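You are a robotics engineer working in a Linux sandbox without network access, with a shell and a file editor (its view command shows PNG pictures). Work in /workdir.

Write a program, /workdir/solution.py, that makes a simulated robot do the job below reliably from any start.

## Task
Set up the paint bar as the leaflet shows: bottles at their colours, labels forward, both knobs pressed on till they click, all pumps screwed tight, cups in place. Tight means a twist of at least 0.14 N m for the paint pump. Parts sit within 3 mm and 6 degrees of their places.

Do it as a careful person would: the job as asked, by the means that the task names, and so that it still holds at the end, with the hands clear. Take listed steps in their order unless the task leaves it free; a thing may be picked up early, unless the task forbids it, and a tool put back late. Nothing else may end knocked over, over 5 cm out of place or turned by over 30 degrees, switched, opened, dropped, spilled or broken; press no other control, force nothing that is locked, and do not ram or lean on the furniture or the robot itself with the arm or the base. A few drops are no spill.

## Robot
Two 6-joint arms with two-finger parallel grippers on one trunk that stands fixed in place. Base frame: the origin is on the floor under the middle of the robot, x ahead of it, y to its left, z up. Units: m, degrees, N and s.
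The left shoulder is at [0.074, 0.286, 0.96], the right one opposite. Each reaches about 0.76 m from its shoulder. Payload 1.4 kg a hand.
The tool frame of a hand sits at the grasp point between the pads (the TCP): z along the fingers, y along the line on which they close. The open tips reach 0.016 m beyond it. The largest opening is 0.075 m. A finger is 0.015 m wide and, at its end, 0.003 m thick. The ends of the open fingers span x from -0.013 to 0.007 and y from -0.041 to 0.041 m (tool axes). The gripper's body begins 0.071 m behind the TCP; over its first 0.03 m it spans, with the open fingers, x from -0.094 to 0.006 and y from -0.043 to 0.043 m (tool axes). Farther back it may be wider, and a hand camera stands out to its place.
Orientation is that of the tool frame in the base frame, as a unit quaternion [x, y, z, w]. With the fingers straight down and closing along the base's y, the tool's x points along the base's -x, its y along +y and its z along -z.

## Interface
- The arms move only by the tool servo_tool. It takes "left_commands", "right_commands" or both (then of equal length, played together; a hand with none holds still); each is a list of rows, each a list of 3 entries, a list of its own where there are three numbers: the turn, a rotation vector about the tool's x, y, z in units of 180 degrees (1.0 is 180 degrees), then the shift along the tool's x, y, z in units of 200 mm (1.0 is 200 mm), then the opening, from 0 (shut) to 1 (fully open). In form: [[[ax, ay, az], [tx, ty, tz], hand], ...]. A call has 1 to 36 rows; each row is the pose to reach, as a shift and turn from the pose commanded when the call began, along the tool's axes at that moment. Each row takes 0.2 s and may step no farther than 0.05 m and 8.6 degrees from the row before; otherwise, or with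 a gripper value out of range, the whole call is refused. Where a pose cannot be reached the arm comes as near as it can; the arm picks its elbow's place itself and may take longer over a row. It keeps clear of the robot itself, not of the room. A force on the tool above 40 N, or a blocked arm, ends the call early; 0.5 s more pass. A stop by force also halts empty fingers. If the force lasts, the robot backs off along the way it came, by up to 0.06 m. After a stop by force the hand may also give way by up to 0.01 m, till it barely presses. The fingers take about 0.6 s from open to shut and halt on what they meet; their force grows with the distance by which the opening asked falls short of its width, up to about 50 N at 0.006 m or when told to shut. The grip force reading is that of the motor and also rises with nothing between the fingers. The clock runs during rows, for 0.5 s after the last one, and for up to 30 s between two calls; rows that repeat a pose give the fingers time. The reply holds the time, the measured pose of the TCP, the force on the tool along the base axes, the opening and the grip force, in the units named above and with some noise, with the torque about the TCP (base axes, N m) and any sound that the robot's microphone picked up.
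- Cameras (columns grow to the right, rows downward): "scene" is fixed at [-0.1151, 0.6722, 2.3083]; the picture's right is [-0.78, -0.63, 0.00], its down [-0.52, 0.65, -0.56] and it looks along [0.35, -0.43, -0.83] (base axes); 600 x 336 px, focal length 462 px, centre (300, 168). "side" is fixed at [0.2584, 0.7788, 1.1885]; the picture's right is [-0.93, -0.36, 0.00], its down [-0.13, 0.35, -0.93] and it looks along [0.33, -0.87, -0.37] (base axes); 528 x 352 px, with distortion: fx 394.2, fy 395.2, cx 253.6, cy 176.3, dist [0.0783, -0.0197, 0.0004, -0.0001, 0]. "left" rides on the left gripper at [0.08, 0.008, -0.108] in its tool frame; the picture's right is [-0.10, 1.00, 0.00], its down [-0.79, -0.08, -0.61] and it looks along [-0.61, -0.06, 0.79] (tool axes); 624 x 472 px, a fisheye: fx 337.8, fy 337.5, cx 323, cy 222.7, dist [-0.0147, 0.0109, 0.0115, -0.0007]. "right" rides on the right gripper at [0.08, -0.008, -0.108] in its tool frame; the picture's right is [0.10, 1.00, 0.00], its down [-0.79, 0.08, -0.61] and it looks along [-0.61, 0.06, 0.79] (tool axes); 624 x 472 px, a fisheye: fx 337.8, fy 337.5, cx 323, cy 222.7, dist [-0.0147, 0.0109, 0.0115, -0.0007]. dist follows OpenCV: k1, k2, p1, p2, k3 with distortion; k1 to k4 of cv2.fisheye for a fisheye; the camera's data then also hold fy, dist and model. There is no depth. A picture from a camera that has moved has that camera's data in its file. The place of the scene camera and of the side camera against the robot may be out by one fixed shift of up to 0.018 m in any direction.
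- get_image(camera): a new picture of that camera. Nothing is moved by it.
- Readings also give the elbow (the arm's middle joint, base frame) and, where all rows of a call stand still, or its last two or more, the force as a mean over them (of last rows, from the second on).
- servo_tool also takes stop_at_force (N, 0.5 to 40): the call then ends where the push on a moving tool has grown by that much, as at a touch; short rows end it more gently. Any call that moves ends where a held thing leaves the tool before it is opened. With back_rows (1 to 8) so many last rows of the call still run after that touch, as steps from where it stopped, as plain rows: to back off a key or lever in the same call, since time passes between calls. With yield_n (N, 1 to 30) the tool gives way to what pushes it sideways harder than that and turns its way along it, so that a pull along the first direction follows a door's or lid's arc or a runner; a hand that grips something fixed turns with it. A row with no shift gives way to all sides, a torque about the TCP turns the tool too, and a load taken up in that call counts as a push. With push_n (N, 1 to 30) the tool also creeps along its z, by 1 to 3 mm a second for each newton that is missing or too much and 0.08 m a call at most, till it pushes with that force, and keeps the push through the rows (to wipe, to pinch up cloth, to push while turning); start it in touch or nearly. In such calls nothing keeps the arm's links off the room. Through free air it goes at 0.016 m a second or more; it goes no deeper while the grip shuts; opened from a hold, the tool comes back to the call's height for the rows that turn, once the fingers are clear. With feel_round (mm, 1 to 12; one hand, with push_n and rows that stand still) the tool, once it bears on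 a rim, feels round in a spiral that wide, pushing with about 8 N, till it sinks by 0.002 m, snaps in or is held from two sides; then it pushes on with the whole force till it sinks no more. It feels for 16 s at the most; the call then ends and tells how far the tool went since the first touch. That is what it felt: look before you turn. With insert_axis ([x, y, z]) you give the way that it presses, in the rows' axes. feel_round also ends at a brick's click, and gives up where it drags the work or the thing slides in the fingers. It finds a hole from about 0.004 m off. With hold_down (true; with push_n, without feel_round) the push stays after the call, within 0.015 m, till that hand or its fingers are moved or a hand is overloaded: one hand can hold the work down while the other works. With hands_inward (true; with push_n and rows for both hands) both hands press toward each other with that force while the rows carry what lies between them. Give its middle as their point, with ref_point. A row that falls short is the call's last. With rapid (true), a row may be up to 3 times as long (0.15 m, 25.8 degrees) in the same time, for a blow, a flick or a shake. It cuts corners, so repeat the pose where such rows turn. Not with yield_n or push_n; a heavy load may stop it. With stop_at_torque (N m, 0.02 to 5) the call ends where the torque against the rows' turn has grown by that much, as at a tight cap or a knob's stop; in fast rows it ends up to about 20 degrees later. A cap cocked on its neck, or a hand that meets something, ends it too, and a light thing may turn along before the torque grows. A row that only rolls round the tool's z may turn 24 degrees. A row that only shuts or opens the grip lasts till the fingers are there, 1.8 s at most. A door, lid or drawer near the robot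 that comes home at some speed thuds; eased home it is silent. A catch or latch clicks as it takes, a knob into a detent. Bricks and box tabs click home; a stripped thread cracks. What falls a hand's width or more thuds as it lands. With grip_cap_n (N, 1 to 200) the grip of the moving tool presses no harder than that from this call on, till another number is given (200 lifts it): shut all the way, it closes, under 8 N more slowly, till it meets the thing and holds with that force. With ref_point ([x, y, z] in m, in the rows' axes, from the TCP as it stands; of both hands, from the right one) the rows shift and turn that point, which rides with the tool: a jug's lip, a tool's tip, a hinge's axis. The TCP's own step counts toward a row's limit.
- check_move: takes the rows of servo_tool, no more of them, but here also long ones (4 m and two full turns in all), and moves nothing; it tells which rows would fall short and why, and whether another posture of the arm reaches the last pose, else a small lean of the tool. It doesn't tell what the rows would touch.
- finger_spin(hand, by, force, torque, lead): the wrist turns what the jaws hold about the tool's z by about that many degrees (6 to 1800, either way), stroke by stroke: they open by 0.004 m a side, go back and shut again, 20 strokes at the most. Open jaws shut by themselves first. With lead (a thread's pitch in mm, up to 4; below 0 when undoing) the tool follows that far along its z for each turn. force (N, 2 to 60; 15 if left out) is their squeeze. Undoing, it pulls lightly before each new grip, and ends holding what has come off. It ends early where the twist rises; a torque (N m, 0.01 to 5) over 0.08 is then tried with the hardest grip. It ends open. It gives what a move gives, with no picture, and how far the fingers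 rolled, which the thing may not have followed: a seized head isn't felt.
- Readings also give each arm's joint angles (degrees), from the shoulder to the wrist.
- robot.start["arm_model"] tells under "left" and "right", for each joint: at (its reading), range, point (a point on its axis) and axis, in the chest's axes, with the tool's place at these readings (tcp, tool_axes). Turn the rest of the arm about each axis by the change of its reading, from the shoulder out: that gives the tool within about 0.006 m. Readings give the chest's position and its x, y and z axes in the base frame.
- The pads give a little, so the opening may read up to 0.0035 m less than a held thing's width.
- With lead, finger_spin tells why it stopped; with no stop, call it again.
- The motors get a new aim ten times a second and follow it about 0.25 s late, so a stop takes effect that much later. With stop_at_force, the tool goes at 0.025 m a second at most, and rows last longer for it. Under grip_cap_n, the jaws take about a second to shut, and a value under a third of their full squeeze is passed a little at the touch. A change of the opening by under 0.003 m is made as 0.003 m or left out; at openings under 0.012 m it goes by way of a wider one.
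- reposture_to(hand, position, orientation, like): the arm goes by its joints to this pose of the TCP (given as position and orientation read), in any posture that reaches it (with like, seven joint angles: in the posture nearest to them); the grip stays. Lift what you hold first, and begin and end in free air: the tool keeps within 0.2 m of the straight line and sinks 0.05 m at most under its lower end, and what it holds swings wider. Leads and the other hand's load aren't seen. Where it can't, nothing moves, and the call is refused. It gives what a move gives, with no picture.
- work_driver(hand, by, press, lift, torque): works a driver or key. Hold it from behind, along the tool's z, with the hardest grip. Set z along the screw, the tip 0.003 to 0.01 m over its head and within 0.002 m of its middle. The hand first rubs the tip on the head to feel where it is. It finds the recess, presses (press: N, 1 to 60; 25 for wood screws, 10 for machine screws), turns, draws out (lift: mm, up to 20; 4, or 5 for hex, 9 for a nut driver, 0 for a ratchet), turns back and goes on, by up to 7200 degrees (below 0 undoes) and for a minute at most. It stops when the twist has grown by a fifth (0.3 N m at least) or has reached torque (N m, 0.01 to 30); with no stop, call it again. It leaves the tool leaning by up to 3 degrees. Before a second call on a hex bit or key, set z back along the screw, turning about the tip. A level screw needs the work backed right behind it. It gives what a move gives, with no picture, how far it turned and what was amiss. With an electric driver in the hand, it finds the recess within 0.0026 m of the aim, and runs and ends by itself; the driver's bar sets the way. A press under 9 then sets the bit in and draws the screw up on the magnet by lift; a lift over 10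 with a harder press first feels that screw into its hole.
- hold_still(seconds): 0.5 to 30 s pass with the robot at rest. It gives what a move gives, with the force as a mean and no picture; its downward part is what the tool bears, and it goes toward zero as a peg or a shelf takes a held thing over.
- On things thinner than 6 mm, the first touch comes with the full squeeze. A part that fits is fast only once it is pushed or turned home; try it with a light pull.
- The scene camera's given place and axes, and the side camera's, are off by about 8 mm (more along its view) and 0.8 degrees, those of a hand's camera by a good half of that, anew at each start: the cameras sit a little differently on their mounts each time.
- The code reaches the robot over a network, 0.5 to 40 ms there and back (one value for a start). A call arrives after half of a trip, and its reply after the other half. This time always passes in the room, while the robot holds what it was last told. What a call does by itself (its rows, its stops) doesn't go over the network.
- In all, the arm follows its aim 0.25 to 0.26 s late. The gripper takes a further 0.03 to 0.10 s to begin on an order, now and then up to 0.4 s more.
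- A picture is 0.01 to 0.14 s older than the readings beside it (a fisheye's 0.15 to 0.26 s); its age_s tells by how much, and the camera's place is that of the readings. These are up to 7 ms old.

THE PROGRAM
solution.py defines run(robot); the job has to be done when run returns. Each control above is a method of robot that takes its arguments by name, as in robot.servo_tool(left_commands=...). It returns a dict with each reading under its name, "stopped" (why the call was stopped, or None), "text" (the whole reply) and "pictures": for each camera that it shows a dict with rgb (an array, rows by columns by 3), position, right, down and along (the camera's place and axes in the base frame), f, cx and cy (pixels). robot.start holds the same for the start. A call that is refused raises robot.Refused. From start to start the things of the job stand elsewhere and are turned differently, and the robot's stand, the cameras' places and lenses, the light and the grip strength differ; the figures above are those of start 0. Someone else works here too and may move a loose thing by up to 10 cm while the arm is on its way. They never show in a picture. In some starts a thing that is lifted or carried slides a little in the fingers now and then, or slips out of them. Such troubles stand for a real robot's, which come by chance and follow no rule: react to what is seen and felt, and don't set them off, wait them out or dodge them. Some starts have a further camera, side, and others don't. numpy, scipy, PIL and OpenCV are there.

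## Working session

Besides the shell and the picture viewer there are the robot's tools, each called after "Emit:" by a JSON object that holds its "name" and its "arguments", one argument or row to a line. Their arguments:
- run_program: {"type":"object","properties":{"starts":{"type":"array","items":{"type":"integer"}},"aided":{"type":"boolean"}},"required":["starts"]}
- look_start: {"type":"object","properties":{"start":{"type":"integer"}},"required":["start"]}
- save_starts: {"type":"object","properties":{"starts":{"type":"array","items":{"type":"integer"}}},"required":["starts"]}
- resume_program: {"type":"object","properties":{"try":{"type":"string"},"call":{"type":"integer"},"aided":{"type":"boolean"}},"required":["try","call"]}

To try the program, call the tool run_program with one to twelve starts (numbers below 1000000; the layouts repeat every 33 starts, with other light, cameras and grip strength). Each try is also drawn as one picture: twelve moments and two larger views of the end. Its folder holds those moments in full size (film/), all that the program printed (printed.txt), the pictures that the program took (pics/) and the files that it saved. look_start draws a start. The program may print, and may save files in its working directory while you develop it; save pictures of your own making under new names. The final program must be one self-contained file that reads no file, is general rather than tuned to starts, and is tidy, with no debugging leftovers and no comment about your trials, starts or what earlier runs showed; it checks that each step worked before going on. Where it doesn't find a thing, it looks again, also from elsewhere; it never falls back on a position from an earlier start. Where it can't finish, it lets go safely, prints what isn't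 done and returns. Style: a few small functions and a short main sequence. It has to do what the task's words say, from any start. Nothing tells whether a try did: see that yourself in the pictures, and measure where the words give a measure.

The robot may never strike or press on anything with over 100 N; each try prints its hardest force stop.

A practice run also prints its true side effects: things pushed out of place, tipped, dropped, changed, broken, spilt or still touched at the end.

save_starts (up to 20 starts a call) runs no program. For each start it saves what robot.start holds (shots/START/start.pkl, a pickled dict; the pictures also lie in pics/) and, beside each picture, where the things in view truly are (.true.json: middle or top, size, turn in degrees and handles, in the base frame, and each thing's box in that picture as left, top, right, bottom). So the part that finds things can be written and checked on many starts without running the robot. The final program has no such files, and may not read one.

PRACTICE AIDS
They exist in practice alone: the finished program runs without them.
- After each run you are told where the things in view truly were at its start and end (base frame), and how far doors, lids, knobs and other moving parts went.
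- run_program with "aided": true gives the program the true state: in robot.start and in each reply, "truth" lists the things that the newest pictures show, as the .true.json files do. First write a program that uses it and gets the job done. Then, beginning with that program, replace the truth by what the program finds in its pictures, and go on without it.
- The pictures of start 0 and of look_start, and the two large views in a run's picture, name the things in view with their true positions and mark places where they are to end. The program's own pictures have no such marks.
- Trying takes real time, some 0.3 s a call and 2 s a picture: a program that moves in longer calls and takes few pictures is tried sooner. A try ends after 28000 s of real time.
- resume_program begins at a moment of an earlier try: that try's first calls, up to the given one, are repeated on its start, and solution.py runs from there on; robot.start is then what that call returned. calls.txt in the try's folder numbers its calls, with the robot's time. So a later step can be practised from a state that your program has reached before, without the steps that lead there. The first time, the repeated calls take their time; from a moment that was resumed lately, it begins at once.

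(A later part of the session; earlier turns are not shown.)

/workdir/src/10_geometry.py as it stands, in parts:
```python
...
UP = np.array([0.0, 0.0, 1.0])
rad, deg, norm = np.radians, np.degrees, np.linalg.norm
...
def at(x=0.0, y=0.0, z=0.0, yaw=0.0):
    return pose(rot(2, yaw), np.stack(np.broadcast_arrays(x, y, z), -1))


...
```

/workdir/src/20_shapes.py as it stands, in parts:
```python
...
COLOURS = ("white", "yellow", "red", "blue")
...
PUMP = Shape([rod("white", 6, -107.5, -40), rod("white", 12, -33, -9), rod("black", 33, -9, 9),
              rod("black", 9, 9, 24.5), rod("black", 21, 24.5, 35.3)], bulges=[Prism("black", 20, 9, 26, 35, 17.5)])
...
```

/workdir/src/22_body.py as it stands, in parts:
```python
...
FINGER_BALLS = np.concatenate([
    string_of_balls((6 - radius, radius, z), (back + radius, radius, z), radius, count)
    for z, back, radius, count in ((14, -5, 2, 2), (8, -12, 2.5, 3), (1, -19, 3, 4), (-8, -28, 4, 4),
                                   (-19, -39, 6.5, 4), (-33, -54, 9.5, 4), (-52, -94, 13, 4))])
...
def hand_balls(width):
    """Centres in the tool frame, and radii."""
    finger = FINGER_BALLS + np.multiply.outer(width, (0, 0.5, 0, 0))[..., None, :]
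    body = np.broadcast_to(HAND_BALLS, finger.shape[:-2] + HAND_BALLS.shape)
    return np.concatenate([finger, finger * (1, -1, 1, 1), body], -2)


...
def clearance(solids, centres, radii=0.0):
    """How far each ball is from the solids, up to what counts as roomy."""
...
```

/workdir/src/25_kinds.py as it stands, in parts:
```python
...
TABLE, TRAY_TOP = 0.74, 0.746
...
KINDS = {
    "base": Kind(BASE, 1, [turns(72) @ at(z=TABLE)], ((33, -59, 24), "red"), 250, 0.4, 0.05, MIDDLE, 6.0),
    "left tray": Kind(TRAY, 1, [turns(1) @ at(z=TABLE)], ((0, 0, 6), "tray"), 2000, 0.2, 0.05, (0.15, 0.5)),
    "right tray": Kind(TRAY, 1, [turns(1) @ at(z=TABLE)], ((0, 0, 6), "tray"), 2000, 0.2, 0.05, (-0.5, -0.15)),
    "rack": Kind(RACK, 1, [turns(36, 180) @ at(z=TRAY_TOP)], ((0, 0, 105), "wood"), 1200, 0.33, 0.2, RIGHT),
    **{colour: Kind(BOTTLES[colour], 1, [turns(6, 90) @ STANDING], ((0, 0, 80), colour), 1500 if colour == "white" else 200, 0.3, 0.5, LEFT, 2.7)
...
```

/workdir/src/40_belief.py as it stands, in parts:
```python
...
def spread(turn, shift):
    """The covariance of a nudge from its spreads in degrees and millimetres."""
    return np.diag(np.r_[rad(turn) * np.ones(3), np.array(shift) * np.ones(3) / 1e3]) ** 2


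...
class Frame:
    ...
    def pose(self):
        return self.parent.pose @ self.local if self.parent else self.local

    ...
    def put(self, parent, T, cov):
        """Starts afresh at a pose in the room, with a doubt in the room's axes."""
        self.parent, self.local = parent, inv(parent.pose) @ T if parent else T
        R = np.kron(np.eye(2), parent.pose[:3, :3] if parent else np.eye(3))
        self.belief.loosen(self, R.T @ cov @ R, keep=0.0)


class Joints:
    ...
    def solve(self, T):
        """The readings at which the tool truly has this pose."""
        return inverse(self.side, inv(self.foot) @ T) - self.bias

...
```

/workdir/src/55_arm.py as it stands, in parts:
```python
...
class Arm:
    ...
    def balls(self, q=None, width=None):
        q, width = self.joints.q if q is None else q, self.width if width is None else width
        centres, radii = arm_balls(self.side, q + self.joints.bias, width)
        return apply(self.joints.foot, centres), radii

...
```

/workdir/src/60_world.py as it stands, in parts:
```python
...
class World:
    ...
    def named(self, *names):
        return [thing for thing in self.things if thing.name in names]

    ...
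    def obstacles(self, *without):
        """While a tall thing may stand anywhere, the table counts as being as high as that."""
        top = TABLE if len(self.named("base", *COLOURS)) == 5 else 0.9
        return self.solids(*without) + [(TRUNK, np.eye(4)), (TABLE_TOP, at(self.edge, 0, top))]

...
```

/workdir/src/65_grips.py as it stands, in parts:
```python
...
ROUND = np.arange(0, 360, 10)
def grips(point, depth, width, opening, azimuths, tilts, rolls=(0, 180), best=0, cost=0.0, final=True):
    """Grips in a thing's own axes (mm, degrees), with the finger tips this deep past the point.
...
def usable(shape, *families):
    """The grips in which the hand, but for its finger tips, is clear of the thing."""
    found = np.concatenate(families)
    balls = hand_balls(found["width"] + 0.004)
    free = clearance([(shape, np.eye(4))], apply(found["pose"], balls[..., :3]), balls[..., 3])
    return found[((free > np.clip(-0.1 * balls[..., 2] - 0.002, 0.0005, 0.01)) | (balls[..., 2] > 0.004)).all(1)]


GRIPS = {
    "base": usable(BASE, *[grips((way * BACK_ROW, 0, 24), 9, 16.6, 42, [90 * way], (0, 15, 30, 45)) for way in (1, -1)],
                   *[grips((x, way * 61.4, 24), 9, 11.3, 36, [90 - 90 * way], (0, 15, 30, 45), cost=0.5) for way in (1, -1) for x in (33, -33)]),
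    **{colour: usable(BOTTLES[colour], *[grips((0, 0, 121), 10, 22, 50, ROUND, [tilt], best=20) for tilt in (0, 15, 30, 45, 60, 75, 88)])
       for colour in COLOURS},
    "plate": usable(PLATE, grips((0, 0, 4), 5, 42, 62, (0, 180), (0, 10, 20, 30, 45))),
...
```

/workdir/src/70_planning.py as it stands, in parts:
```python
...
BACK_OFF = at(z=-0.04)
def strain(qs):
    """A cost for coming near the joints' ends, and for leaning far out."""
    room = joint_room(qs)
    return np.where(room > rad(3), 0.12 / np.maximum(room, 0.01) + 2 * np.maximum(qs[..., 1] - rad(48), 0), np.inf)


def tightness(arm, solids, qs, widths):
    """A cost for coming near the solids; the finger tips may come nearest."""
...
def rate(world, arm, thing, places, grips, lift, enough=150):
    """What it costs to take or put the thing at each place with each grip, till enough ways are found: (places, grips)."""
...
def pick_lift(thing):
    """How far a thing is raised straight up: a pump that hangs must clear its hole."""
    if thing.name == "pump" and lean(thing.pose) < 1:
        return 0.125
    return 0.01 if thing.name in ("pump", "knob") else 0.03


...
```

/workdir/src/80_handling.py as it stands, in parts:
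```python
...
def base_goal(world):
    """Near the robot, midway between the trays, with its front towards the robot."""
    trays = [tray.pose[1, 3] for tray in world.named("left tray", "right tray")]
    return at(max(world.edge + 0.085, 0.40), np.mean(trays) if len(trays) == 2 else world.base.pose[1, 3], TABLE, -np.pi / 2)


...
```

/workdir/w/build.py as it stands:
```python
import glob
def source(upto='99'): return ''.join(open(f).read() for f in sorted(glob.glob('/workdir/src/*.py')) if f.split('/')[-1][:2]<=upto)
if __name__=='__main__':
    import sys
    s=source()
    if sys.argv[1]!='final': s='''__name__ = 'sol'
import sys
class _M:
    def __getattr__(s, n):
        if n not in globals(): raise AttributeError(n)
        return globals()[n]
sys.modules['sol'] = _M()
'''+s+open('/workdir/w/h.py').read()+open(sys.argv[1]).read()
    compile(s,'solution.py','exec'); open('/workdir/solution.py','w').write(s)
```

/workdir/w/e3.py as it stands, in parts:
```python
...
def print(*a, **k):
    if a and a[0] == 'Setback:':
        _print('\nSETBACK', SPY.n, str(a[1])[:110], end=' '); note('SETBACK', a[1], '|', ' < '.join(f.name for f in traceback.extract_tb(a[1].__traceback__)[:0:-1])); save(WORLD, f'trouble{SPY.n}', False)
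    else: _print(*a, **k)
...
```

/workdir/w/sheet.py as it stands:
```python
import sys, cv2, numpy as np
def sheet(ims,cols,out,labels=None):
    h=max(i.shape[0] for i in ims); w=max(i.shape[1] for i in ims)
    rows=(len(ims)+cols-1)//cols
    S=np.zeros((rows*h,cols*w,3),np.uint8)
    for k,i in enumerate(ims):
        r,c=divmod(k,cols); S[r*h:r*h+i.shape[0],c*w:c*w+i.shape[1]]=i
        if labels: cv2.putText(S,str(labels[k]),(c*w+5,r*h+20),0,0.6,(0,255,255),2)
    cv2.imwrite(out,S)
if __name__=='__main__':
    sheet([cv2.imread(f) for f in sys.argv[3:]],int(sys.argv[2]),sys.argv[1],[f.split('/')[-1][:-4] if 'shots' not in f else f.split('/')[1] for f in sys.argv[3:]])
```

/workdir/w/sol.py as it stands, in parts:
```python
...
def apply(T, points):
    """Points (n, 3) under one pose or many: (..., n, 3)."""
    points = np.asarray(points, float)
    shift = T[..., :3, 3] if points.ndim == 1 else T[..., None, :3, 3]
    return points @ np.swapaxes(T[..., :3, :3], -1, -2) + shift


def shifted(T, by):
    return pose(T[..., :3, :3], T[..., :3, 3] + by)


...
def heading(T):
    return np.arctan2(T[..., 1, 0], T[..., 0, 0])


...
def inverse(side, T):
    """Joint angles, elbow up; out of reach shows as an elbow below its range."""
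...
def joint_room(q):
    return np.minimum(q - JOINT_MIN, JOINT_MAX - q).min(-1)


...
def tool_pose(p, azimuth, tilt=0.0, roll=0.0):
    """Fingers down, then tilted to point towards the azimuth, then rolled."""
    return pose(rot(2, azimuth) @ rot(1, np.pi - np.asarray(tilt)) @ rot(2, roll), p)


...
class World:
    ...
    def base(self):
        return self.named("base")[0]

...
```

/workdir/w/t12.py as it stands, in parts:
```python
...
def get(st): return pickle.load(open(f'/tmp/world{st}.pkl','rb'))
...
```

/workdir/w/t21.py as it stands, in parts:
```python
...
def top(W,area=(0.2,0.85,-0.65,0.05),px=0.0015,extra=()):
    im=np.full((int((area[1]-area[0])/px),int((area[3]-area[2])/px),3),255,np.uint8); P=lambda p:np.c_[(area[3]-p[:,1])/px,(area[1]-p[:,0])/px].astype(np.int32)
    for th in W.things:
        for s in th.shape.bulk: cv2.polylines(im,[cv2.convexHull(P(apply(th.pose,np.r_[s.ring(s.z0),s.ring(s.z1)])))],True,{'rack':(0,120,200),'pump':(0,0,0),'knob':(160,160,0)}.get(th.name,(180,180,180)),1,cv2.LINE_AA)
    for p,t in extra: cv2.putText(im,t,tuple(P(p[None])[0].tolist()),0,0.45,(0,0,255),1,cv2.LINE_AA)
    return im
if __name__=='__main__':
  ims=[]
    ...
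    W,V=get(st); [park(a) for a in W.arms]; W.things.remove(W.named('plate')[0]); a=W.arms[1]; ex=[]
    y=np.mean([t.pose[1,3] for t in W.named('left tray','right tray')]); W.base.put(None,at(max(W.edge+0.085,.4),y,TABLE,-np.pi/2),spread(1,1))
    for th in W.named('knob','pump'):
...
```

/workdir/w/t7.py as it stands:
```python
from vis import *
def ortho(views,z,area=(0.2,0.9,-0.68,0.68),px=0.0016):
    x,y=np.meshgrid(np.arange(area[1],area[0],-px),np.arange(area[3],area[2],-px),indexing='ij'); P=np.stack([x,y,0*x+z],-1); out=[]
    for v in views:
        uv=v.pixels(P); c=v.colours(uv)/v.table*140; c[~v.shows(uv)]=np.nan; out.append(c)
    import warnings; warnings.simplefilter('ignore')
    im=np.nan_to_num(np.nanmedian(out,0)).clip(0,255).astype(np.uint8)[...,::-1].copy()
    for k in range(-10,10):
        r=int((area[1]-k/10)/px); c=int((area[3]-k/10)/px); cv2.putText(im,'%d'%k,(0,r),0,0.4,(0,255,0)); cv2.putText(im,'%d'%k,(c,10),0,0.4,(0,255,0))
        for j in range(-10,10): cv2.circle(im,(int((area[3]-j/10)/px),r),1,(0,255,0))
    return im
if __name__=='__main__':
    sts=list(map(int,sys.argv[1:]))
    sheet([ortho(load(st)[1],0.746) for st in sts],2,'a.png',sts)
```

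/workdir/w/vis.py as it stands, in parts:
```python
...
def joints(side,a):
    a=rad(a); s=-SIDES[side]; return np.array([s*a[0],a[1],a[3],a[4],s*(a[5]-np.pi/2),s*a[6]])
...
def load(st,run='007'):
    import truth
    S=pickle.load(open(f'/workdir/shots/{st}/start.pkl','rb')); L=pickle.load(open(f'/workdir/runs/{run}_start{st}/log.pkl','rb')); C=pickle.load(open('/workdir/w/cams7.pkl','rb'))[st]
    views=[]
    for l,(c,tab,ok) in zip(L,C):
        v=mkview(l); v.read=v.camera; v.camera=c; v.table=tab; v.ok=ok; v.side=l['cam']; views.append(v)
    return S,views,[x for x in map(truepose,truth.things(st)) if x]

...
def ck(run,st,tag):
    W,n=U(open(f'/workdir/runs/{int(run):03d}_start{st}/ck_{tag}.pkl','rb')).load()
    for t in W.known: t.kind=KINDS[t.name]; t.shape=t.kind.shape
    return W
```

```bash
cd /workdir; grep -n "def ck" -A12 w/vis.py; cat > w/t41.py <<'E'
from vis import *
run,st,tag=sys.argv[1:4]; a,b=map(int,sys.argv[4:6])
W=ck(run,st,tag)
for arm in W.arms: print(arm.side,'bias',deg(arm.joints.bias))
FR=pickle.load(open(f'/workdir/runs/{int(run):03d}_start{st}/fr.pkl','rb'))[1:]
ns=[int(l.split()[0]) for l in open(f'/workdir/runs/{int(run):03d}_start{st}/log.txt') if ' servo_ ' in l]
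for n,f in zip(ns,FR):
    if a<=n<=b: q=inverse(f[0],f[2]); print(n,f[0][0],deg(q),deg(q-f[6]['aim']) if 'aim' in f[6] else '')
E
cd w; python t41.py 16 11 end 1228 1236; python t41.py 16 11 end 319 325;  python t41.py 16 4 end 1584 1594
```

```text
73:def ck(run,st,tag):
74-    W,n=U(open(f'/workdir/runs/{int(run):03d}_start{st}/ck_{tag}.pkl','rb')).load()
75-    for t in W.known: t.kind=KINDS[t.name]; t.shape=t.kind.shape
76-    return W
left bias [-0.14  0.48 -0.08  3.05  0.4  -0.01]
right bias [ 0.13  1.21 -0.37  2.53  1.33 -2.65]
1228 r [36.64 48.83 52.3  76.51 13.35 89.85] [ 0.05  0.33 -0.69  0.41  0.51 -0.21]
1229 r [36.67 49.11 51.77 76.99 13.46 90.06] [ 0.03  0.28 -0.53  0.48  0.11  0.21]
1230 r [36.59 49.13 51.67 76.94 13.4  89.97] 
1231 r [37.75 51.57 37.52 85.09 13.42 91.03] [-0.06 -0.3  -0.24 -3.34  0.04 -0.21]
1232 r [37.76 51.61 37.46 85.12 13.42 91.04] 
1233 r [39.24 51.65 25.89 82.78  2.57 87.76] [ 0.08  1.02 -5.46  2.03 -0.15  0.29]
1234 r [ 34.44  46.94  48.94  85.24 -15.71 -81.8 ] [-0.28 -1.15  3.28  2.75  1.06  0.02]
1235 r [ 34.44  46.89  49.06  85.17 -15.71 -81.81] 
left bias [-0.14  0.48 -0.08  3.05  0.4  -0.01]
right bias [ 0.13  1.21 -0.37  2.53  1.33 -2.65]
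319 l [21.92 60.64 51.92 28.36 51.48 47.71] 
320 l [21.84 57.8  47.11 31.68 51.59 47.54] [-0.07 -1.69 -0.16 -2.46  0.12 -0.15]
321 l [21.87 57.88 47.04 31.73 51.4  47.51] 
323 l [21.84 57.87 47.06 31.7  51.38 47.47] 
324 l [25.25 54.02 50.45 38.15 52.06 51.77] [ 0.03  0.64 -0.    1.87 -1.39 -0.1 ]
325 l [36.28  3.27 88.27 81.14 -0.59 16.47] [-0.72  0.95 -1.78  1.49 -0.17 -0.56]
left bias [ 0.06 -0.01  0.2   8.09  1.13 -1.02]
right bias [ 0.19  0.25  0.11 -0.45 -0.79  2.62]
1585 l [ 6.78 20.23 92.54 54.57 59.05 -3.71] 
1587 r [  59.8    46.04   67.81   46.36   61.92 -107.25] [-0.38 -3.51 -3.07 -2.09 12.16  0.26]
1588 r [  59.74   44.94   70.92   42.98   64.61 -109.45] [-0.29 -4.62  0.03 -5.41 14.84 -1.94]
1589 l [37.19  1.85 89.17 79.79 -0.33 16.99] [ 0.18 -0.47 -0.87  0.14  0.09 -0.05]
1590 r [  59.71   44.9    70.89   42.89   64.37 -109.41] 
1592 r [  59.69   45.21   69.48   43.92   62.47 -109.35] [ 0.08 -0.35 -0.05  0.38 -2.04  0.27]
1593 r [ 29.52  32.58  95.68   9.48  32.05 -25.13] [ 0.23  2.03 -1.3   1.35 -0.87  0.79]
1594 r [ 15.15  39.54 101.59   1.62  17.99   3.18] [ 0.2  -0.05  0.37 -0.46 -0.79  0.69]
```

```bash
cd /workdir; grep -E "^(1587|1588|1996|2014|2015|2073|2076|2077) " runs/016_start4/log.txt | cut -c1-520; grep -E "^(1231) " runs/016_start11/log.txt | cut -c1-400; cat runs/016_start*/log.txt | grep servo_ | sed -e 's/.* w=[0-9.]* *//' -e 's/err=.*//' -e 's/[0-9.]\+/N/g' | cut -c1-110 | sort | uniq -c | sort -rn | head
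```

```text
1587 t=1951.7 servo_ r rows=15  p=[460.3  56.6 995.2] F=[2.1, -1.8, 12.0] M=[-0.07, -0.02, -0.02] w=31.9  stops so far: 6 err=[15.8 -4.3 80.2] 15.1 
1588 t=1954.1 servo_ r rows=7  p=[460.   52.  998.9] F=[0.5, -1.5, 2.0] M=[-0.04, -0.07, 0.0] w=31.7 stopped in row 7 (right hand): the arm was blocked; the commanded pose stops so far: 7 err=[14.5 -7.9 83.9] 17.1 
1996 t=2468.8 servo_ l rows=11  p=[442.3 -77.4 960.1] F=[-0.1, -0.1, -0.6] M=[-0.09, -0.05, -0.03] w=47.1  stops so far: 7 err=[ 16.7 -17.6  10.3] 6.2 
2014 t=2495.2 servo_ l rows=4  p=[508.3 -51.4 986.9] F=[-6.2, 5.5, -1.4] M=[-0.26, -0.34, -0.09] w=47.6  stops so far: 7 err=[ 52.1 -28.6  32.3] 16.2 
2015 t=2497.2 servo_ l rows=26  p=[557.7   6.6 988.9] F=[-1.8, 0.8, -1.2] M=[-0.02, -0.02, 0.01] w=47.3 stopped in row 5 (left hand): the arm was blocked; the commanded pose  stops so far: 8 err=[ 290.9 -467.   -41.1] 134.4 
2073 t=2565.7 servo_ l rows=13  p=[444.9 -61.3 957.9] F=[0.0, 0.8, 1.0] M=[-0.02, -0.06, -0.06] w=47.1  stops so far: 8 err=[ 17.7 -11.9   8.5] 5.7 
2076 t=2568.2 servo_ l rows=4  p=[446.3 -71.6 957.4] F=[-0.6, 2.6, 8.4] M=[-0.06, -0.06, -0.06] w=47.2  stops so far: 8 err=[ 17.5 -15.3  26. ] 7.7 
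2077 t=2569.5 servo_ l rows=4  p=[435.7 -62.3 951.9] F=[4.8, -3.8, 12.5] M=[0.16, 0.14, -0.07] w=46.3  stops so far: 8 err=[ 7.3 -5.6 20.5] 5.4 
1231 t=1631.0 servo_ r rows=4  p=[450.    7.3 943.4] F=[-1.4, -1.1, -0.6] M=[0.1, -0.05, -0.03] w=47.4   err=[12.2  8.7  4.6] 3.8 
   3006 
   1064 stops so far: N 
    513 stops so far: N
    226 stops so far: N, the hardest at N N 
    183 stops so far: N, the hardest at N N
      6 stopped in row N (left hand): the arm was blocked; the commanded pose  stops so far: N 
      4 heard: snap 
      2 stopped in row N (left hand): the held thing left the tool; the comman  
      2 heard: snap stops so far: N 
      1 stopped in row N (right hand): the held thing left the tool; the comma  
```

```bash
cd /workdir/w; cat t12.py t21.py | head -50; cat > t42.py <<'E'
from t12 import *
from collections import Counter
def why(W,a,th,G,lift):
    tools=th.pose@G['pose']; qs=a.joints.solve(np.stack([tools, tools @ BACK_OFF, shifted(tools, UP * lift)],1)); ok=np.isfinite(strain(qs).max(-1))
    names=[t.name for t in W.things if t is not th]+['trunk','table']; S=W.obstacles(th,*W.arms); C=Counter(); widths=np.stack([G[k] for k in('opening','opening','width')],1)
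    bad={}
    for n,s in zip(names,S): bad[n]=bad.get(n,False)|~np.isfinite(tightness(a,[s],qs[ok],widths[ok]).max(-1))
    for k in range(ok.sum()): C[' '.join(n for n in bad if bad[n][k])]+=1
    print(th.name,th.pose[:3,3]*1e3,'axis',th.pose[:3,2],'reach',ok.sum(),C.most_common(5))
if __name__=='__main__':
  for st in sys.argv[1:]:
    W=get(int(st))[0] if st.isdigit() else ck(*st.split(':')); a=W.arms[1]
    if st.isdigit():
        for t in W.named('plate',*COLOURS): t.lost=True
        for t in W.named(*COLOURS): t.lost=False
        W.base.put(None,base_goal(W),spread(1,1))
    for th in W.named('knob','pump'):
        if th.parent: continue
        G=GRIPS[th.name]; c=rate(W,a,th,th.pose[None],G,pick_lift(th))[0]
        if np.isfinite(c).sum()<5: print(st,np.isfinite(c).sum(),end=' '); why(W,a,th,G,0.01); print('     tray',W.named('right tray')[0].pose[:3,3]*1e3, 'rack',W.named('rack')[0].pose[:3,3]*1e3,deg(heading(W.named('rack')[0].pose)).round())
E
ls /tmp/world*.pkl; python t42.py 16:4:end 3 8 19 13 0 1 22 27
```

```text
from t11 import *
def get(st): return pickle.load(open(f'/tmp/world{st}.pkl','rb'))
def crop(v,items,p,half=45,scale=4,others=()):
    im=draw(v,items,scale,others); c=(v.pixels(p)*scale).astype(int); h=half*scale
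    im=cv2.copyMakeBorder(im,h,h,h,h,0); c=np.clip(c,0,[im.shape[1]-2*h,im.shape[0]-2*h]); return im[c[1]:c[1]+2*h,c[0]:c[0]+2*h]
if __name__=='__main__':
  for st in (0,8,19,27):
    W,V=get(st); TT=truth.things(st); B=[truepose(t)[1] for t in TT if 'base' in t['name']][0]; G=B@inv(W.base.pose)
    print(st,'gauge',gap(B,W.base.pose)*[57,57,57,1e3,1e3,1e3])
    for th in W.named(*COLOURS,'plate','rail'):
        t=[t for t in TT if th.name in t['name']][0]; print('  ',th.name,1e3*(apply(G,th.middle)-t['centre']),'sd',1e3*np.sqrt(np.diag(W.belief.doubt(th.slope(th.middle)-W.base.slope(th.middle))))[3:],'lean %.1f'%deg(lean(th.pose)))
  W,V=get(27); ims=[]
  for n in ('red','yellow'):
    th=W.named(n)[0]
    for v in W.best_views(V,th.shape,th.pose,W.solids(th,*W.arms),4): ims.append(crop(v,[(th.shape,th.pose,(0,255,0))],th.middle,55,4,W.solids(*W.arms,th)))
  sheet(ims,4,'a.png')
from t12 import *
from t7 import ortho
def park(a):
    s=SIDES[a.side]; az=rad(40*s); a.joints.stand_at(inverse(a.side,tool_pose(shoulder(a.side)+[.27*np.cos(az),.27*np.sin(az),.07],az,rad(8))))
def top(W,area=(0.2,0.85,-0.65,0.05),px=0.0015,extra=()):
    im=np.full((int((area[1]-area[0])/px),int((area[3]-area[2])/px),3),255,np.uint8); P=lambda p:np.c_[(area[3]-p[:,1])/px,(area[1]-p[:,0])/px].astype(np.int32)
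    for th in W.things:
        for s in th.shape.bulk: cv2.polylines(im,[cv2.convexHull(P(apply(th.pose,np.r_[s.ring(s.z0),s.ring(s.z1)])))],True,{'rack':(0,120,200),'pump':(0,0,0),'knob':(160,160,0)}.get(th.name,(180,180,180)),1,cv2.LINE_AA)
    for p,t in extra: cv2.putText(im,t,tuple(P(p[None])[0].tolist()),0,0.45,(0,0,255),1,cv2.LINE_AA)
    return im
if __name__=='__main__':
  ims=[]
  for st in (0,1,3,8,13,19,22,27):
    W,V=get(st); [park(a) for a in W.arms]; W.things.remove(W.named('plate')[0]); a=W.arms[1]; ex=[]
    y=np.mean([t.pose[1,3] for t in W.named('left tray','right tray')]); W.base.put(None,at(max(W.edge+0.085,.4),y,TABLE,-np.pi/2),spread(1,1))
    for th in W.named('knob','pump'):
        G=GRIPS[th.name]; c=rate(W,a,th,th.pose[None],G,pick_lift(th))[0]; ex.append((th.pose[:3,3],'%d/%d z%d'%(np.isfinite(c[G['final']]).sum(),np.isfinite(c).sum(),1e3*(th.pose[2,3]-W.floor(th.pose[:3,3])))))
    ims.append(top(W,(0.2,0.85,y-0.58,y-0.1),0.0013,ex))
  sheet(ims,4,'a.png',(0,1,3,8,13,19,22,27))
/tmp/world0.pkl
/tmp/world1.pkl
/tmp/world13.pkl
/tmp/world19.pkl
/tmp/world22.pkl
/tmp/world27.pkl
/tmp/world3.pkl
/tmp/world8.pkl
16:4:end 0 pump [ 690.88 -373.49  756.59] axis [-0.3  -0.95  0.  ] reach 516 [('right tray rack table', 392), ('right tray table', 55), ('right tray rack', 32), ('rack', 20), ('right tray rack leaflet table', 4)]
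     tray [ 508.93 -281.24  740.11] rack [ 508.28 -351.67  744.59] 0.0
3 0 knob [ 481.89 -392.48  755.62] axis [-0.72  0.69  0.03] reach 170 [('right tray rack pump table', 67), ('base right tray table', 29), ('right tray rack table', 22), ('right tray pump table', 16), ('rack table', 14)]
     tray [ 571.65 -385.3   740.55] rack [ 569.9  -455.94  745.54] -180.0
3 0 knob [ 565.84 -384.82  755.91] axis [ 0.1  -0.99 -0.06] reach 189 [('right tray rack table', 50), ('right tray rack pump table', 29), ('right tray table', 22), ('right tray rack knob pump table', 22), ('base right tray table', 16)]
     tray [ 571.65 -385.3   740.55] rack [ 569.9  -455.94  745.54] -180.0
3 0 pump [ 434.85 -392.21  762.45] axis [-0.04  1.    0.01] reach 538 [('rack table', 204), ('right tray rack table', 109), ('table', 58), ('right tray table', 36), ('base right tray table', 31)]
     tray [ 571.65 -385.3   740.55] rack [ 569.9  -455.94  745.54] -180.0
3 0 pump [ 671.34 -451.35  762.39] axis [-0.05  1.   -0.  ] reach 388 [('right tray rack pump table', 81), ('right tray rack table', 78), ('right tray rack knob pump table', 62), ('rack table', 58), ('right tray rack knob table', 32)]
     tray [ 571.65 -385.3   740.55] rack [ 569.9  -455.94  745.54] -180.0
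3 0 pump [ 519.18 -528.35  758.55] axis [-0.99 -0.05  0.15] reach 411 [('right tray rack table', 117), ('table', 77), ('right tray rack pump table', 61), ('right tray rack knob pump table', 58), ('rack table', 40)]
     tray [ 571.65 -385.3   740.55] rack [ 569.9  -455.94  745.54] -180.0
3 0 pump [ 739.64 -447.79  770.65] axis [ 0.32 -0.94 -0.1 ] reach 428 [('right tray rack pump table', 114), ('right tray rack knob pump table', 77), ('rack table', 61), ('rack pump table', 38), ('table', 32)]
     tray [ 571.65 -385.3   740.55] rack [ 569.9  -455.94  745.54] -180.0
8 0 knob [ 457.09 -393.42  755.98] axis [-0.84  0.55  0.06] reach 160 [('right tray rack pump table', 73), ('base right tray table', 30), ('right tray table', 28), ('rack pump table', 19), ('right tray rack table', 4)]
     tray [ 501.51 -396.03  740.65] rack [ 499.63 -466.68  745.22] -180.0
8 0 knob [ 374.73 -368.23  755.94] axis [ 0.91  0.4  -0.06] reach 147 [('base right tray table', 39), ('right tray table', 31), ('right tray rack pump table', 30), ('table', 21), ('right tray rack table', 12)]
     tray [ 501.51 -396.03  740.65] rack [ 499.63 -466.68  745.22] -180.0
8 0 pump [ 463.52 -466.53  859.75] axis [-0.01  0.01  1.  ] reach 452 [('table', 215), ('rack table', 171), ('rack pump table', 10), ('right tray rack pump table', 10), ('base right tray knob table', 7)]
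     tray [ 501.51 -396.03  740.65] rack [ 499.63 -466.68  745.22] -180.0
8 0 pump [ 526.32 -502.56  762.  ] axis [-0.96  0.26 -0.01] reach 333 [('right tray rack pump table', 109), ('rack pump table', 99), ('right tray rack table', 35), ('right tray rack knob pump table', 23), ('rack table', 18)]
     tray [ 501.51 -396.03  740.65] rack [ 499.63 -466.68  745.22] -180.0
8 0 pump [ 390.06 -461.72  762.22] axis [ 0.35  0.94 -0.02] reach 545 [('rack table', 182), ('rack pump table', 103), ('table', 89), ('right tray rack table', 74), ('right tray rack pump table', 17)]
     tray [ 501.51 -396.03  740.65] rack [ 499.63 -466.68  745.22] -180.0
8 0 pump [ 678.65 -382.5   756.46] axis [ 0.07  1.   -0.  ] reach 503 [('right tray rack table', 160), ('right tray rack pump table', 145), ('base right tray leaflet table', 52), ('right tray table', 43), ('right tray rack knob pump table', 33)]
     tray [ 501.51 -396.03  740.65] rack [ 499.63 -466.68  745.22] -180.0
19 0 knob [ 510.17 -381.07  755.77] axis [ 0.37  0.93 -0.04] reach 207 [('right tray rack pump table', 51), ('base right tray table', 32), ('right tray rack table', 26), ('right tray pump table', 22), ('rack pump table', 21)]
     tray [ 505.62 -411.02  740.32] rack [ 500.87 -481.52  745.29] 178.0
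19 0 knob [ 392.33 -389.    760.65] axis [-0.02  0.    1.  ] reach 389 [('rack pump table', 81), ('pump table', 79), ('rack table', 78), ('table', 55), ('base right tray table', 33)]
     tray [ 505.62 -411.02  740.32] rack [ 500.87 -481.52  745.29] 178.0
19 0 pump [ 489.89 -441.27  762.04] axis [ 0.94 -0.35 -0.01] reach 383 [('rack table', 109), ('right tray rack table', 74), ('table', 35), ('rack knob table', 32), ('knob table', 24)]
     tray [ 505.62 -411.02  740.32] rack [ 500.87 -481.52  745.29] 178.0
19 0 pump [ 541.05 -483.9   762.42] axis [ 0.05 -1.   -0.02] reach 604 [('right tray rack pump table', 83), ('right tray rack table', 80), ('rack pump table', 70), ('rack table', 66), ('right tray rack knob pump table', 57)]
     tray [ 505.62 -411.02  740.32] rack [ 500.87 -481.52  745.29] 178.0
19 0 pump [ 685.9  -464.61  758.52] axis [ 0.93 -0.29 -0.25] reach 234 [('rack table', 55), ('right tray rack pump table', 48), ('table', 34), ('rack pump table', 18), ('base right tray table', 17)]
     tray [ 505.62 -411.02  740.32] rack [ 500.87 -481.52  745.29] 178.0
19 1 pump [ 317.76 -552.05  756.35] axis [-0.97  0.25  0.01] reach 480 [('table', 200), ('rack table', 88), ('right tray rack table', 63), ('right tray rack knob pump table', 32), ('trunk', 24)]
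     tray [ 505.62 -411.02  740.32] rack [ 500.87 -481.52  745.29] 178.0
13 0 knob [ 469.75 -142.2   755.37] axis [-0.98  0.22  0.02] reach 165 [('right tray rack pump table', 79), ('right tray table', 31), ('base right tray table', 23), ('rack pump table', 18), ('rack table', 4)]
     tray [ 512.66 -135.93  740.48] rack [ 513.23 -205.44  745.63] 0.0
13 0 knob [ 393.62 -147.04  755.51] axis [-1.   -0.06  0.03] reach 156 [('right tray rack pump table', 69), ('right tray pump table', 27), ('rack pump table', 23), ('right tray table', 11), ('base right tray table', 9)]
     tray [ 512.66 -135.93  740.48] rack [ 513.23 -205.44  745.63] 0.0
13 0 pump [ 564.84 -238.55  762.63] axis [ 0.84  0.55 -0.02] reach 337 [('rack pump table', 105), ('table', 78), ('rack table', 42), ('right tray rack knob pump table', 41), ('right tray rack pump table', 41)]
     tray [ 512.66 -135.93  740.48] rack [ 513.23 -205.44  745.63] 0.0
13 0 pump [ 625.62 -177.9   762.35] axis [-0.98 -0.2   0.  ] reach 266 [('right tray rack pump table', 119), ('right tray pump table', 31), ('rack pump table', 30), ('right tray rack knob pump table', 23), ('right tray knob pump table', 19)]
     tray [ 512.66 -135.93  740.48] rack [ 513.23 -205.44  745.63] 0.0
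13 0 pump [ 413.2  -199.61  762.14] axis [-0.2   0.98 -0.01] reach 541 [('rack pump table', 149), ('rack table', 139), ('table', 107), ('right tray rack table', 66), ('right tray table', 25)]
     tray [ 512.66 -135.93  740.48] rack [ 513.23 -205.44  745.63] 0.0
13 0 pump [ 477.03 -204.94  860.26] axis [-0.  0.  1.] reach 479 [('table', 228), ('rack table', 179), ('pump table', 11), ('base rack table', 9), ('right tray rack table', 9)]
     tray [ 512.66 -135.93  740.48] rack [ 513.23 -205.44  745.63] 0.0
0 0 knob [ 513.11 -360.41  755.67] axis [ 1.   -0.06 -0.04] reach 128 [('right tray rack pump table', 35), ('base right tray table', 32), ('right tray table', 27), ('table', 21), ('rack pump table', 8)]
     tray [ 511.8  -399.26  740.46] rack [ 513.08 -469.93  744.85] 2.0
0 0 knob [ 453.82 -360.65  755.53] axis [ 0.62 -0.79 -0.03] reach 124 [('right tray rack pump table', 60), ('base right tray table', 24), ('rack pump table', 10), ('table', 8), ('right tray table', 5)]
     tray [ 511.8  -399.26  740.46] rack [ 513.08 -469.93  744.85] 2.0
0 0 pump [ 546.71 -443.27  762.31] axis [-0.93 -0.37  0.  ] reach 359 [('right tray rack pump table', 99), ('rack pump table', 85), ('base right tray knob pump table', 27), ('right tray table', 25), ('right tray rack table', 24)]
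     tray [ 511.8  -399.26  740.46] rack [ 513.08 -469.93  744.85] 2.0
0 0 pump [ 400.54 -447.69  762.04] axis [-0.25 -0.97 -0.01] reach 636 [('rack table', 148), ('right tray rack table', 127), ('rack pump table', 74), ('table', 55), ('base right tray knob table', 40)]
     tray [ 511.8  -399.26  740.46] rack [ 513.08 -469.93  744.85] 2.0
0 0 pump [ 476.57 -471.07  859.73] axis [-0.01  0.01  1.  ] reach 440 [('table', 213), ('rack table', 168), ('right tray rack table', 13), ('right tray rack pump table', 11), ('knob table', 5)]
     tray [ 511.8  -399.26  740.46] rack [ 513.08 -469.93  744.85] 2.0
0 0 pump [ 699.11 -409.36  756.  ] axis [-0.44 -0.9   0.  ] reach 487 [('right tray rack pump table', 227), ('base right tray leaflet table', 44), ('right tray rack knob pump table', 34), ('right tray rack table', 32), ('right tray pump table', 28)]
     tray [ 511.8  -399.26  740.46] rack [ 513.08 -469.93  744.85] 2.0
1 0 knob [ 425.16 -328.63  755.43] axis [-0.67 -0.74  0.02] reach 230 [('right tray rack pump table', 114), ('right tray rack table', 37), ('base right tray table', 28), ('rack table', 14), ('right tray table', 12)]
     tray [ 406.58 -334.85  740.42] rack [ 413.44 -405.21  745.03] 0.0
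1 0 knob [ 301.99 -316.84  760.67] axis [-0.01  0.03  1.  ] reach 398 [('table', 115), ('rack table', 110), ('right tray rack pump table', 41), ('rack pump table', 26), ('base right tray pump table', 22)]
     tray [ 406.58 -334.85  740.42] rack [ 413.44 -405.21  745.03] 0.0
1 0 pump [ 361.17 -335.29  762.29] axis [-0.3   0.95  0.01] reach 613 [('rack table', 222), ('base right tray table', 86), ('right tray rack table', 68), ('table', 59), ('right tray rack pump table', 57)]
     tray [ 406.58 -334.85  740.42] rack [ 413.44 -405.21  745.03] 0.0
1 0 pump [ 258.87 -355.67  762.4 ] axis [-0.74  0.68  0.01] reach 703 [('rack table', 139), ('right tray trunk table', 138), ('right tray rack trunk table', 104), ('rack trunk table', 46), ('right tray rack knob pump table', 30)]
     tray [ 406.58 -334.85  740.42] rack [ 413.44 -405.21  745.03] 0.0
1 0 pump [ 500.13 -320.47  762.06] axis [0.24 0.97 0.01] reach 567 [('rack table', 268), ('right tray rack table', 93), ('table', 52), ('right tray rack pump table', 42), ('right tray rack knob pump table', 31)]
     tray [ 406.58 -334.85  740.42] rack [ 413.44 -405.21  745.03] 0.0
1 0 pump [ 627.57 -423.59  757.17] axis [-0.23 -0.97  0.11] reach 583 [('rack table', 166), ('right tray rack table', 156), ('right tray rack pump table', 125), ('table', 31), ('base right tray leaflet pump table', 23)]
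     tray [ 406.58 -334.85  740.42] rack [ 413.44 -405.21  745.03] 0.0
22 0 knob [ 415.99 -382.59  760.72] axis [-0.03  0.01  1.  ] reach 386 [('table', 127), ('rack table', 93), ('rack pump table', 55), ('right tray rack pump table', 30), ('base table', 28)]
     tray [ 520.06 -404.4   740.28] rack [ 524.5  -475.37  745.43] -2.0
22 0 knob [ 465.94 -370.79  755.76] axis [-0.91  0.41  0.04] reach 153 [('base right tray table', 39), ('right tray rack pump table', 31), ('right tray table', 20), ('table', 16), ('right tray rack knob pump table', 14)]
     tray [ 520.06 -404.4   740.28] rack [ 524.5  -475.37  745.43] -2.0
22 0 pump [ 468.19 -442.71  762.12] axis [-1.    0.09  0.  ] reach 414 [('rack table', 143), ('right tray rack table', 51), ('right tray rack pump table', 49), ('right tray knob table', 39), ('base right tray knob table', 26)]
     tray [ 520.06 -404.4   740.28] rack [ 524.5  -475.37  745.43] -2.0
22 0 pump [ 612.31 -430.43  762.33] axis [-0.82 -0.57  0.  ] reach 397 [('right tray rack pump table', 128), ('right tray rack table', 50), ('rack table', 46), ('right tray table', 44), ('base right tray table', 43)]
     tray [ 520.06 -404.4   740.28] rack [ 524.5  -475.37  745.43] -2.0
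22 0 pump [ 543.68 -500.64  762.09] axis [-0.96  0.3  -0.  ] reach 324 [('right tray rack pump table', 126), ('rack table', 79), ('right tray rack table', 32), ('right tray rack knob pump table', 21), ('rack pump table', 20)]
     tray [ 520.06 -404.4   740.28] rack [ 524.5  -475.37  745.43] -2.0
22 0 pump [ 377.31 -402.38  762.63] axis [-0.38  0.93 -0.  ] reach 605 [('rack table', 170), ('right tray rack table', 88), ('base right tray knob table', 68), ('base right tray table', 64), ('table', 52)]
     tray [ 520.06 -404.4   740.28] rack [ 524.5  -475.37  745.43] -2.0
27 0 knob [ 484.3  -207.89  756.01] axis [ 0.57  0.82 -0.06] reach 112 [('right tray rack knob table', 29), ('base right tray knob table', 21), ('base right tray table', 14), ('right tray rack table', 12), ('table', 8)]
     tray [ 509.82 -241.7   740.45] rack [ 508.04 -311.46  745.3 ] -1.0
27 0 knob [ 446.22 -196.73  756.  ] axis [ 0.86 -0.51 -0.06] reach 129 [('right tray rack pump table', 36), ('right tray rack table', 26), ('base right tray table', 18), ('right tray table', 16), ('table', 13)]
     tray [ 509.82 -241.7   740.45] rack [ 508.04 -311.46  745.3 ] -1.0
27 0 pump [ 489.08 -281.7   762.02] axis [-0.98 -0.19 -0.  ] reach 424 [('rack table', 143), ('right tray rack table', 82), ('right tray rack pump table', 51), ('base right tray knob table', 33), ('right tray knob table', 22)]
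     tray [ 509.82 -241.7   740.45] rack [ 508.04 -311.46  745.3 ] -1.0
27 0 pump [ 596.82 -232.7   762.25] axis [-0.74  0.68 -0.01] reach 373 [('right tray rack pump table', 129), ('rack table', 58), ('base right tray knob table', 48), ('base right tray table', 47), ('right tray rack table', 21)]
     tray [ 509.82 -241.7   740.45] rack [ 508.04 -311.46  745.3 ] -1.0
27 0 pump [ 451.89 -363.88  762.08] axis [-1.    0.06 -0.  ] reach 451 [('rack table', 98), ('pump table', 97), ('right tray rack pump table', 78), ('right tray rack table', 50), ('table', 50)]
     tray [ 509.82 -241.7   740.45] rack [ 508.04 -311.46  745.3 ] -1.0
27 0 pump [ 535.57 -426.42  756.18] axis [ 0.92 -0.4  -0.02] reach 381 [('table', 143), ('rack pump table', 81), ('right tray rack pump table', 55), ('rack table', 40), ('pump table', 38)]
     tray [ 509.82 -241.7   740.45] rack [ 508.04 -311.46  745.3 ] -1.0
```

```bash
cd /workdir/w; cat > t43.py <<'E'
from t12 import *
def world(st):
    W=get(int(st))[0] if st.isdigit() else ck(*st.split(':'))
    if st.isdigit():
        for t in W.named('plate'): t.lost=True
        W.base.put(None,base_goal(W),spread(1,1))
    for t in W.known: t.kind=KINDS[t.name]; t.shape=t.kind.shape
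    W.setbacks=0
    return W
def share(arm, solids, qs, widths):
    centres, radii = arm.balls(qs, widths)
    allowance = np.minimum(0.002 + 0.11 * norm(centres[..., :1, :] - centres, axis=-1), 0.018)
    allowance[..., len(FINGER_BALLS):2 * len(FINGER_BALLS)] = allowance[..., :len(FINGER_BALLS)]
    return (clearance(solids, centres, radii) / allowance).min(-1)
if __name__=='__main__':
  rng=np.random.default_rng(0)
  for st in sys.argv[1:]:
    W=world(st); a=W.arms[1]
    for th in W.named('pump'):
        if th.parent or th.pose[0,3]<0.66: continue
        print(st,th.pose[:3,3]*1e3,'axis',th.pose[:3,2]); S=W.obstacles(th,*W.arms)
        for skew in (0,15,30,45):
            n=60000; k=rng.integers(0,7,n); z=np.array([0,-22,-45,-60,-80,-100,30])[k]/1e3; d=np.array([33,12,6,6,6,6,21])[k]/1e3
            az=rng.uniform(0,2*np.pi,n); ti=rad(rng.uniform(25,155,n)); ro=rng.choice([0,np.pi],n); sk=rad(skew)*rng.choice([-1,1],n); dep=rng.choice([0.003,0.0045],n)
            P=tool_pose(np.c_[0*z,0*z,z],az,ti,ro+sk)@at(z=dep-0.016); w=d/np.cos(sk)+0.012*abs(np.tan(sk))+0.012
            tools=th.pose@P; ok=tools[:,2,2]<-0.1; tools,w,k,P=tools[ok],w[ok],k[ok],P[ok]
            qs=a.joints.solve(np.stack([tools,tools@BACK_OFF],1)); ok=np.isfinite(strain(qs).max(-1)); tools,w,k,qs,P=tools[ok],w[ok],k[ok],qs[ok],P[ok]
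            b=hand_balls(w); low=(apply(tools,b[...,:3])[...,2]-b[...,3]).min(1)>TABLE; tools,w,k,qs,P,b=tools[low],w[low],k[low],qs[low],P[low],b[low]
            own=(clearance([(PUMP,np.eye(4))],apply(P,b[...,:3]),b[...,3])>0.002).all(1); tools,w,k,qs=tools[own],w[own],k[own],qs[own]
            s=share(a,S,qs,np.stack([w,w],1)).min(1); j=s.argmax()
            print('   skew',skew,'n',len(s),'>0.4:',(s>0.4).sum(),'>0.8:',(s>0.8).sum(),'best %.2f part %d tilt %.0f strain %.1f'%(s[j],k[j],deg(np.arccos(-tools[j,2,2])),strain(qs[j]).max()),np.bincount(k[s>0.4],minlength=7))
E
python t43.py 16:4:end 3 8 19 0
```

```text
16:4:end [ 690.88 -373.49  756.59] axis [-0.3  -0.95  0.  ]
   skew 0 n 1999 >0.4: 3 >0.8: 0 best 0.69 part 5 tilt 54 strain 2.3 [0 0 0 0 0 3 0]
   skew 15 n 1291 >0.4: 3 >0.8: 1 best 1.00 part 5 tilt 51 strain 3.0 [0 0 0 0 0 3 0]
   skew 30 n 657 >0.4: 2 >0.8: 0 best 0.52 part 5 tilt 55 strain 2.0 [0 0 0 0 0 2 0]
   skew 45 n 265 >0.4: 7 >0.8: 0 best 0.67 part 5 tilt 54 strain 1.1 [0 0 0 0 0 7 0]
3 [ 671.34 -451.35  762.39] axis [-0.05  1.   -0.  ]
   skew 0 n 1983 >0.4: 1 >0.8: 0 best 0.48 part 5 tilt 64 strain 3.5 [0 0 0 0 0 1 0]
   skew 15 n 1513 >0.4: 42 >0.8: 16 best 1.56 part 5 tilt 57 strain 1.5 [ 2  0  0  1  9 30  0]
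   skew 30 n 1086 >0.4: 40 >0.8: 8 best 1.10 part 5 tilt 56 strain 2.3 [ 0  0  4  6 10 20  0]
   skew 45 n 439 >0.4: 28 >0.8: 14 best 1.63 part 4 tilt 33 strain 1.7 [ 0  0  0  3  6 19  0]
3 [ 739.64 -447.79  770.65] axis [ 0.32 -0.94 -0.1 ]
   skew 0 n 3630 >0.4: 550 >0.8: 363 best 2.22 part 5 tilt 34 strain 1.3 [  0  12  42 102 190 204   0]
   skew 15 n 2593 >0.4: 379 >0.8: 219 best 2.22 part 5 tilt 51 strain 0.8 [  0   0   9  39 111 220   0]
   skew 30 n 1487 >0.4: 245 >0.8: 161 best 2.22 part 5 tilt 48 strain 1.0 [  0   0  11  35  62 137   0]
   skew 45 n 748 >0.4: 129 >0.8: 84 best 2.22 part 5 tilt 46 strain 1.2 [ 0  0  9 14 24 82  0]
8 [ 678.65 -382.5   756.46] axis [ 0.07  1.   -0.  ]
   skew 0 n 2276 >0.4: 0 >0.8: 0 best -0.95 part 1 tilt 54 strain 0.6 [0 0 0 0 0 0 0]
   skew 15 n 1837 >0.4: 0 >0.8: 0 best -0.45 part 0 tilt 22 strain 2.4 [0 0 0 0 0 0 0]
   skew 30 n 894 >0.4: 0 >0.8: 0 best 0.03 part 0 tilt 34 strain 2.4 [0 0 0 0 0 0 0]
   skew 45 n 385 >0.4: 3 >0.8: 1 best 0.94 part 0 tilt 48 strain 1.4 [3 0 0 0 0 0 0]
19 [ 685.9  -464.61  758.52] axis [ 0.93 -0.29 -0.25]
   skew 0 n 2712 >0.4: 589 >0.8: 499 best 2.22 part 5 tilt 49 strain 0.4 [  0   0  94 117 160 218   0]
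   skew 15 n 2544 >0.4: 500 >0.8: 390 best 2.22 part 5 tilt 65 strain 2.1 [  0   0  56 108 135 201   0]
   skew 30 n 2300 >0.4: 367 >0.8: 251 best 2.22 part 5 tilt 45 strain 0.7 [  0   0  23  56 125 163   0]
   skew 45 n 1906 >0.4: 257 >0.8: 167 best 2.22 part 5 tilt 35 strain 1.7 [  0   0  16  42  81 118   0]
0 [ 699.11 -409.36  756.  ] axis [-0.44 -0.9   0.  ]
   skew 0 n 1728 >0.4: 139 >0.8: 64 best 1.68 part 4 tilt 35 strain 1.7 [ 0  0 27 31 48 33  0]
   skew 15 n 1094 >0.4: 107 >0.8: 58 best 2.22 part 4 tilt 35 strain 1.8 [ 0  1 20 29 38 19  0]
   skew 30 n 580 >0.4: 77 >0.8: 41 best 1.85 part 3 tilt 40 strain 2.1 [ 0  0 22 38 12  5  0]
   skew 45 n 225 >0.4: 50 >0.8: 24 best 1.77 part 3 tilt 43 strain 1.8 [ 0  0 14 31  5  0  0]
```

```bash
cd /workdir/w; cat > t44.py <<'E'
from t43 import *
from t21 import top
ims=[]
for st in ('16:4:end','3','8','19'):
    W=world(st); y=W.named('right tray')[0].pose[1,3]; ims.append(top(W,(0.3,0.85,y-0.2,y+0.25),0.0013))
sheet(ims,4,'a.png')
E
python t44.py
```

```text
(no output)
```

View /workdir/w/a.png

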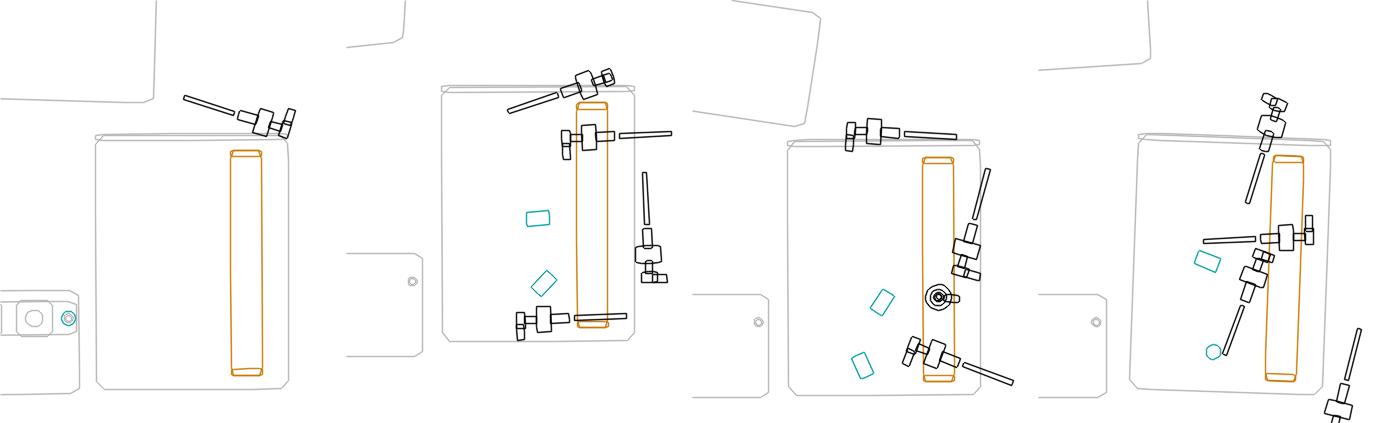

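```bash
cd /workdir/w; cat > t45.py <<'E'
from t43 import *
for st in ('16:4:end','8','3'):
    W=world(st); a=W.arms[1]
    for th in W.named('pump'):
        if th.parent or th.pose[0,3]<0.66: continue
        S=W.obstacles(th,*W.arms); names=[t.name for t in W.things if t is not th]+['trunk','table']
        G=grips((-12, 0, 0), 4, 18, 28, ROUND, [90], (90, 270), best=90, cost=1, final=False); U=usable(PUMP,G)
        print(st,th.pose[:3,3]*1e3,'spout',th.pose[:3,0],len(G),len(U))
        for g in G:
            T=th.pose@g['pose']
            if T[2,2]>-0.3: continue
            qs=a.joints.solve(np.stack([T,T@BACK_OFF,shifted(T,UP*0.01)]))
            if joint_room(qs).min()<0: continue
            sh=[share(a,[s],qs,np.full(3,0.028)).min() for s in S]
            print('   tilt %.0f'%deg(np.arccos(-T[2,2])),'usable',any((u['pose']==g['pose']).all() for u in U),'room %.0f'%deg(joint_room(qs).min()),names[np.argmin(sh)],'%.2f'%min(sh))
E
python t45.py
```

```text
16:4:end [ 690.88 -373.49  756.59] spout [ 0.92 -0.29 -0.25] 72 72
   tilt 35 usable True room 0 rack -1.97
   tilt 45 usable True room 37 rack -2.00
   tilt 55 usable True room 54 rack -2.34
   tilt 65 usable True room 50 rack -2.77
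8 [ 678.65 -382.5   756.46] spout [-0.95  0.06  0.31] 72 72
   tilt 72 usable True room 27 table -2.22
   tilt 62 usable True room 48 right tray -1.01
   tilt 52 usable True room 60 right tray 0.39
   tilt 42 usable True room 44 right tray 1.27
   tilt 32 usable True room 17 rack 1.34
3 [ 671.34 -451.35  762.39] spout [-0.98 -0.04 -0.18] 72 72
   tilt 70 usable True room 41 rack -1.98
   tilt 60 usable True room 60 rack -1.68
   tilt 50 usable True room 51 rack -1.95
   tilt 40 usable True room 31 rack -2.02
3 [ 739.64 -447.79  770.65] spout [-0.03  0.09 -1.  ] 72 72
   tilt 60 usable True room 5 rack -1.80
   tilt 70 usable True room 28 rack -1.77
```

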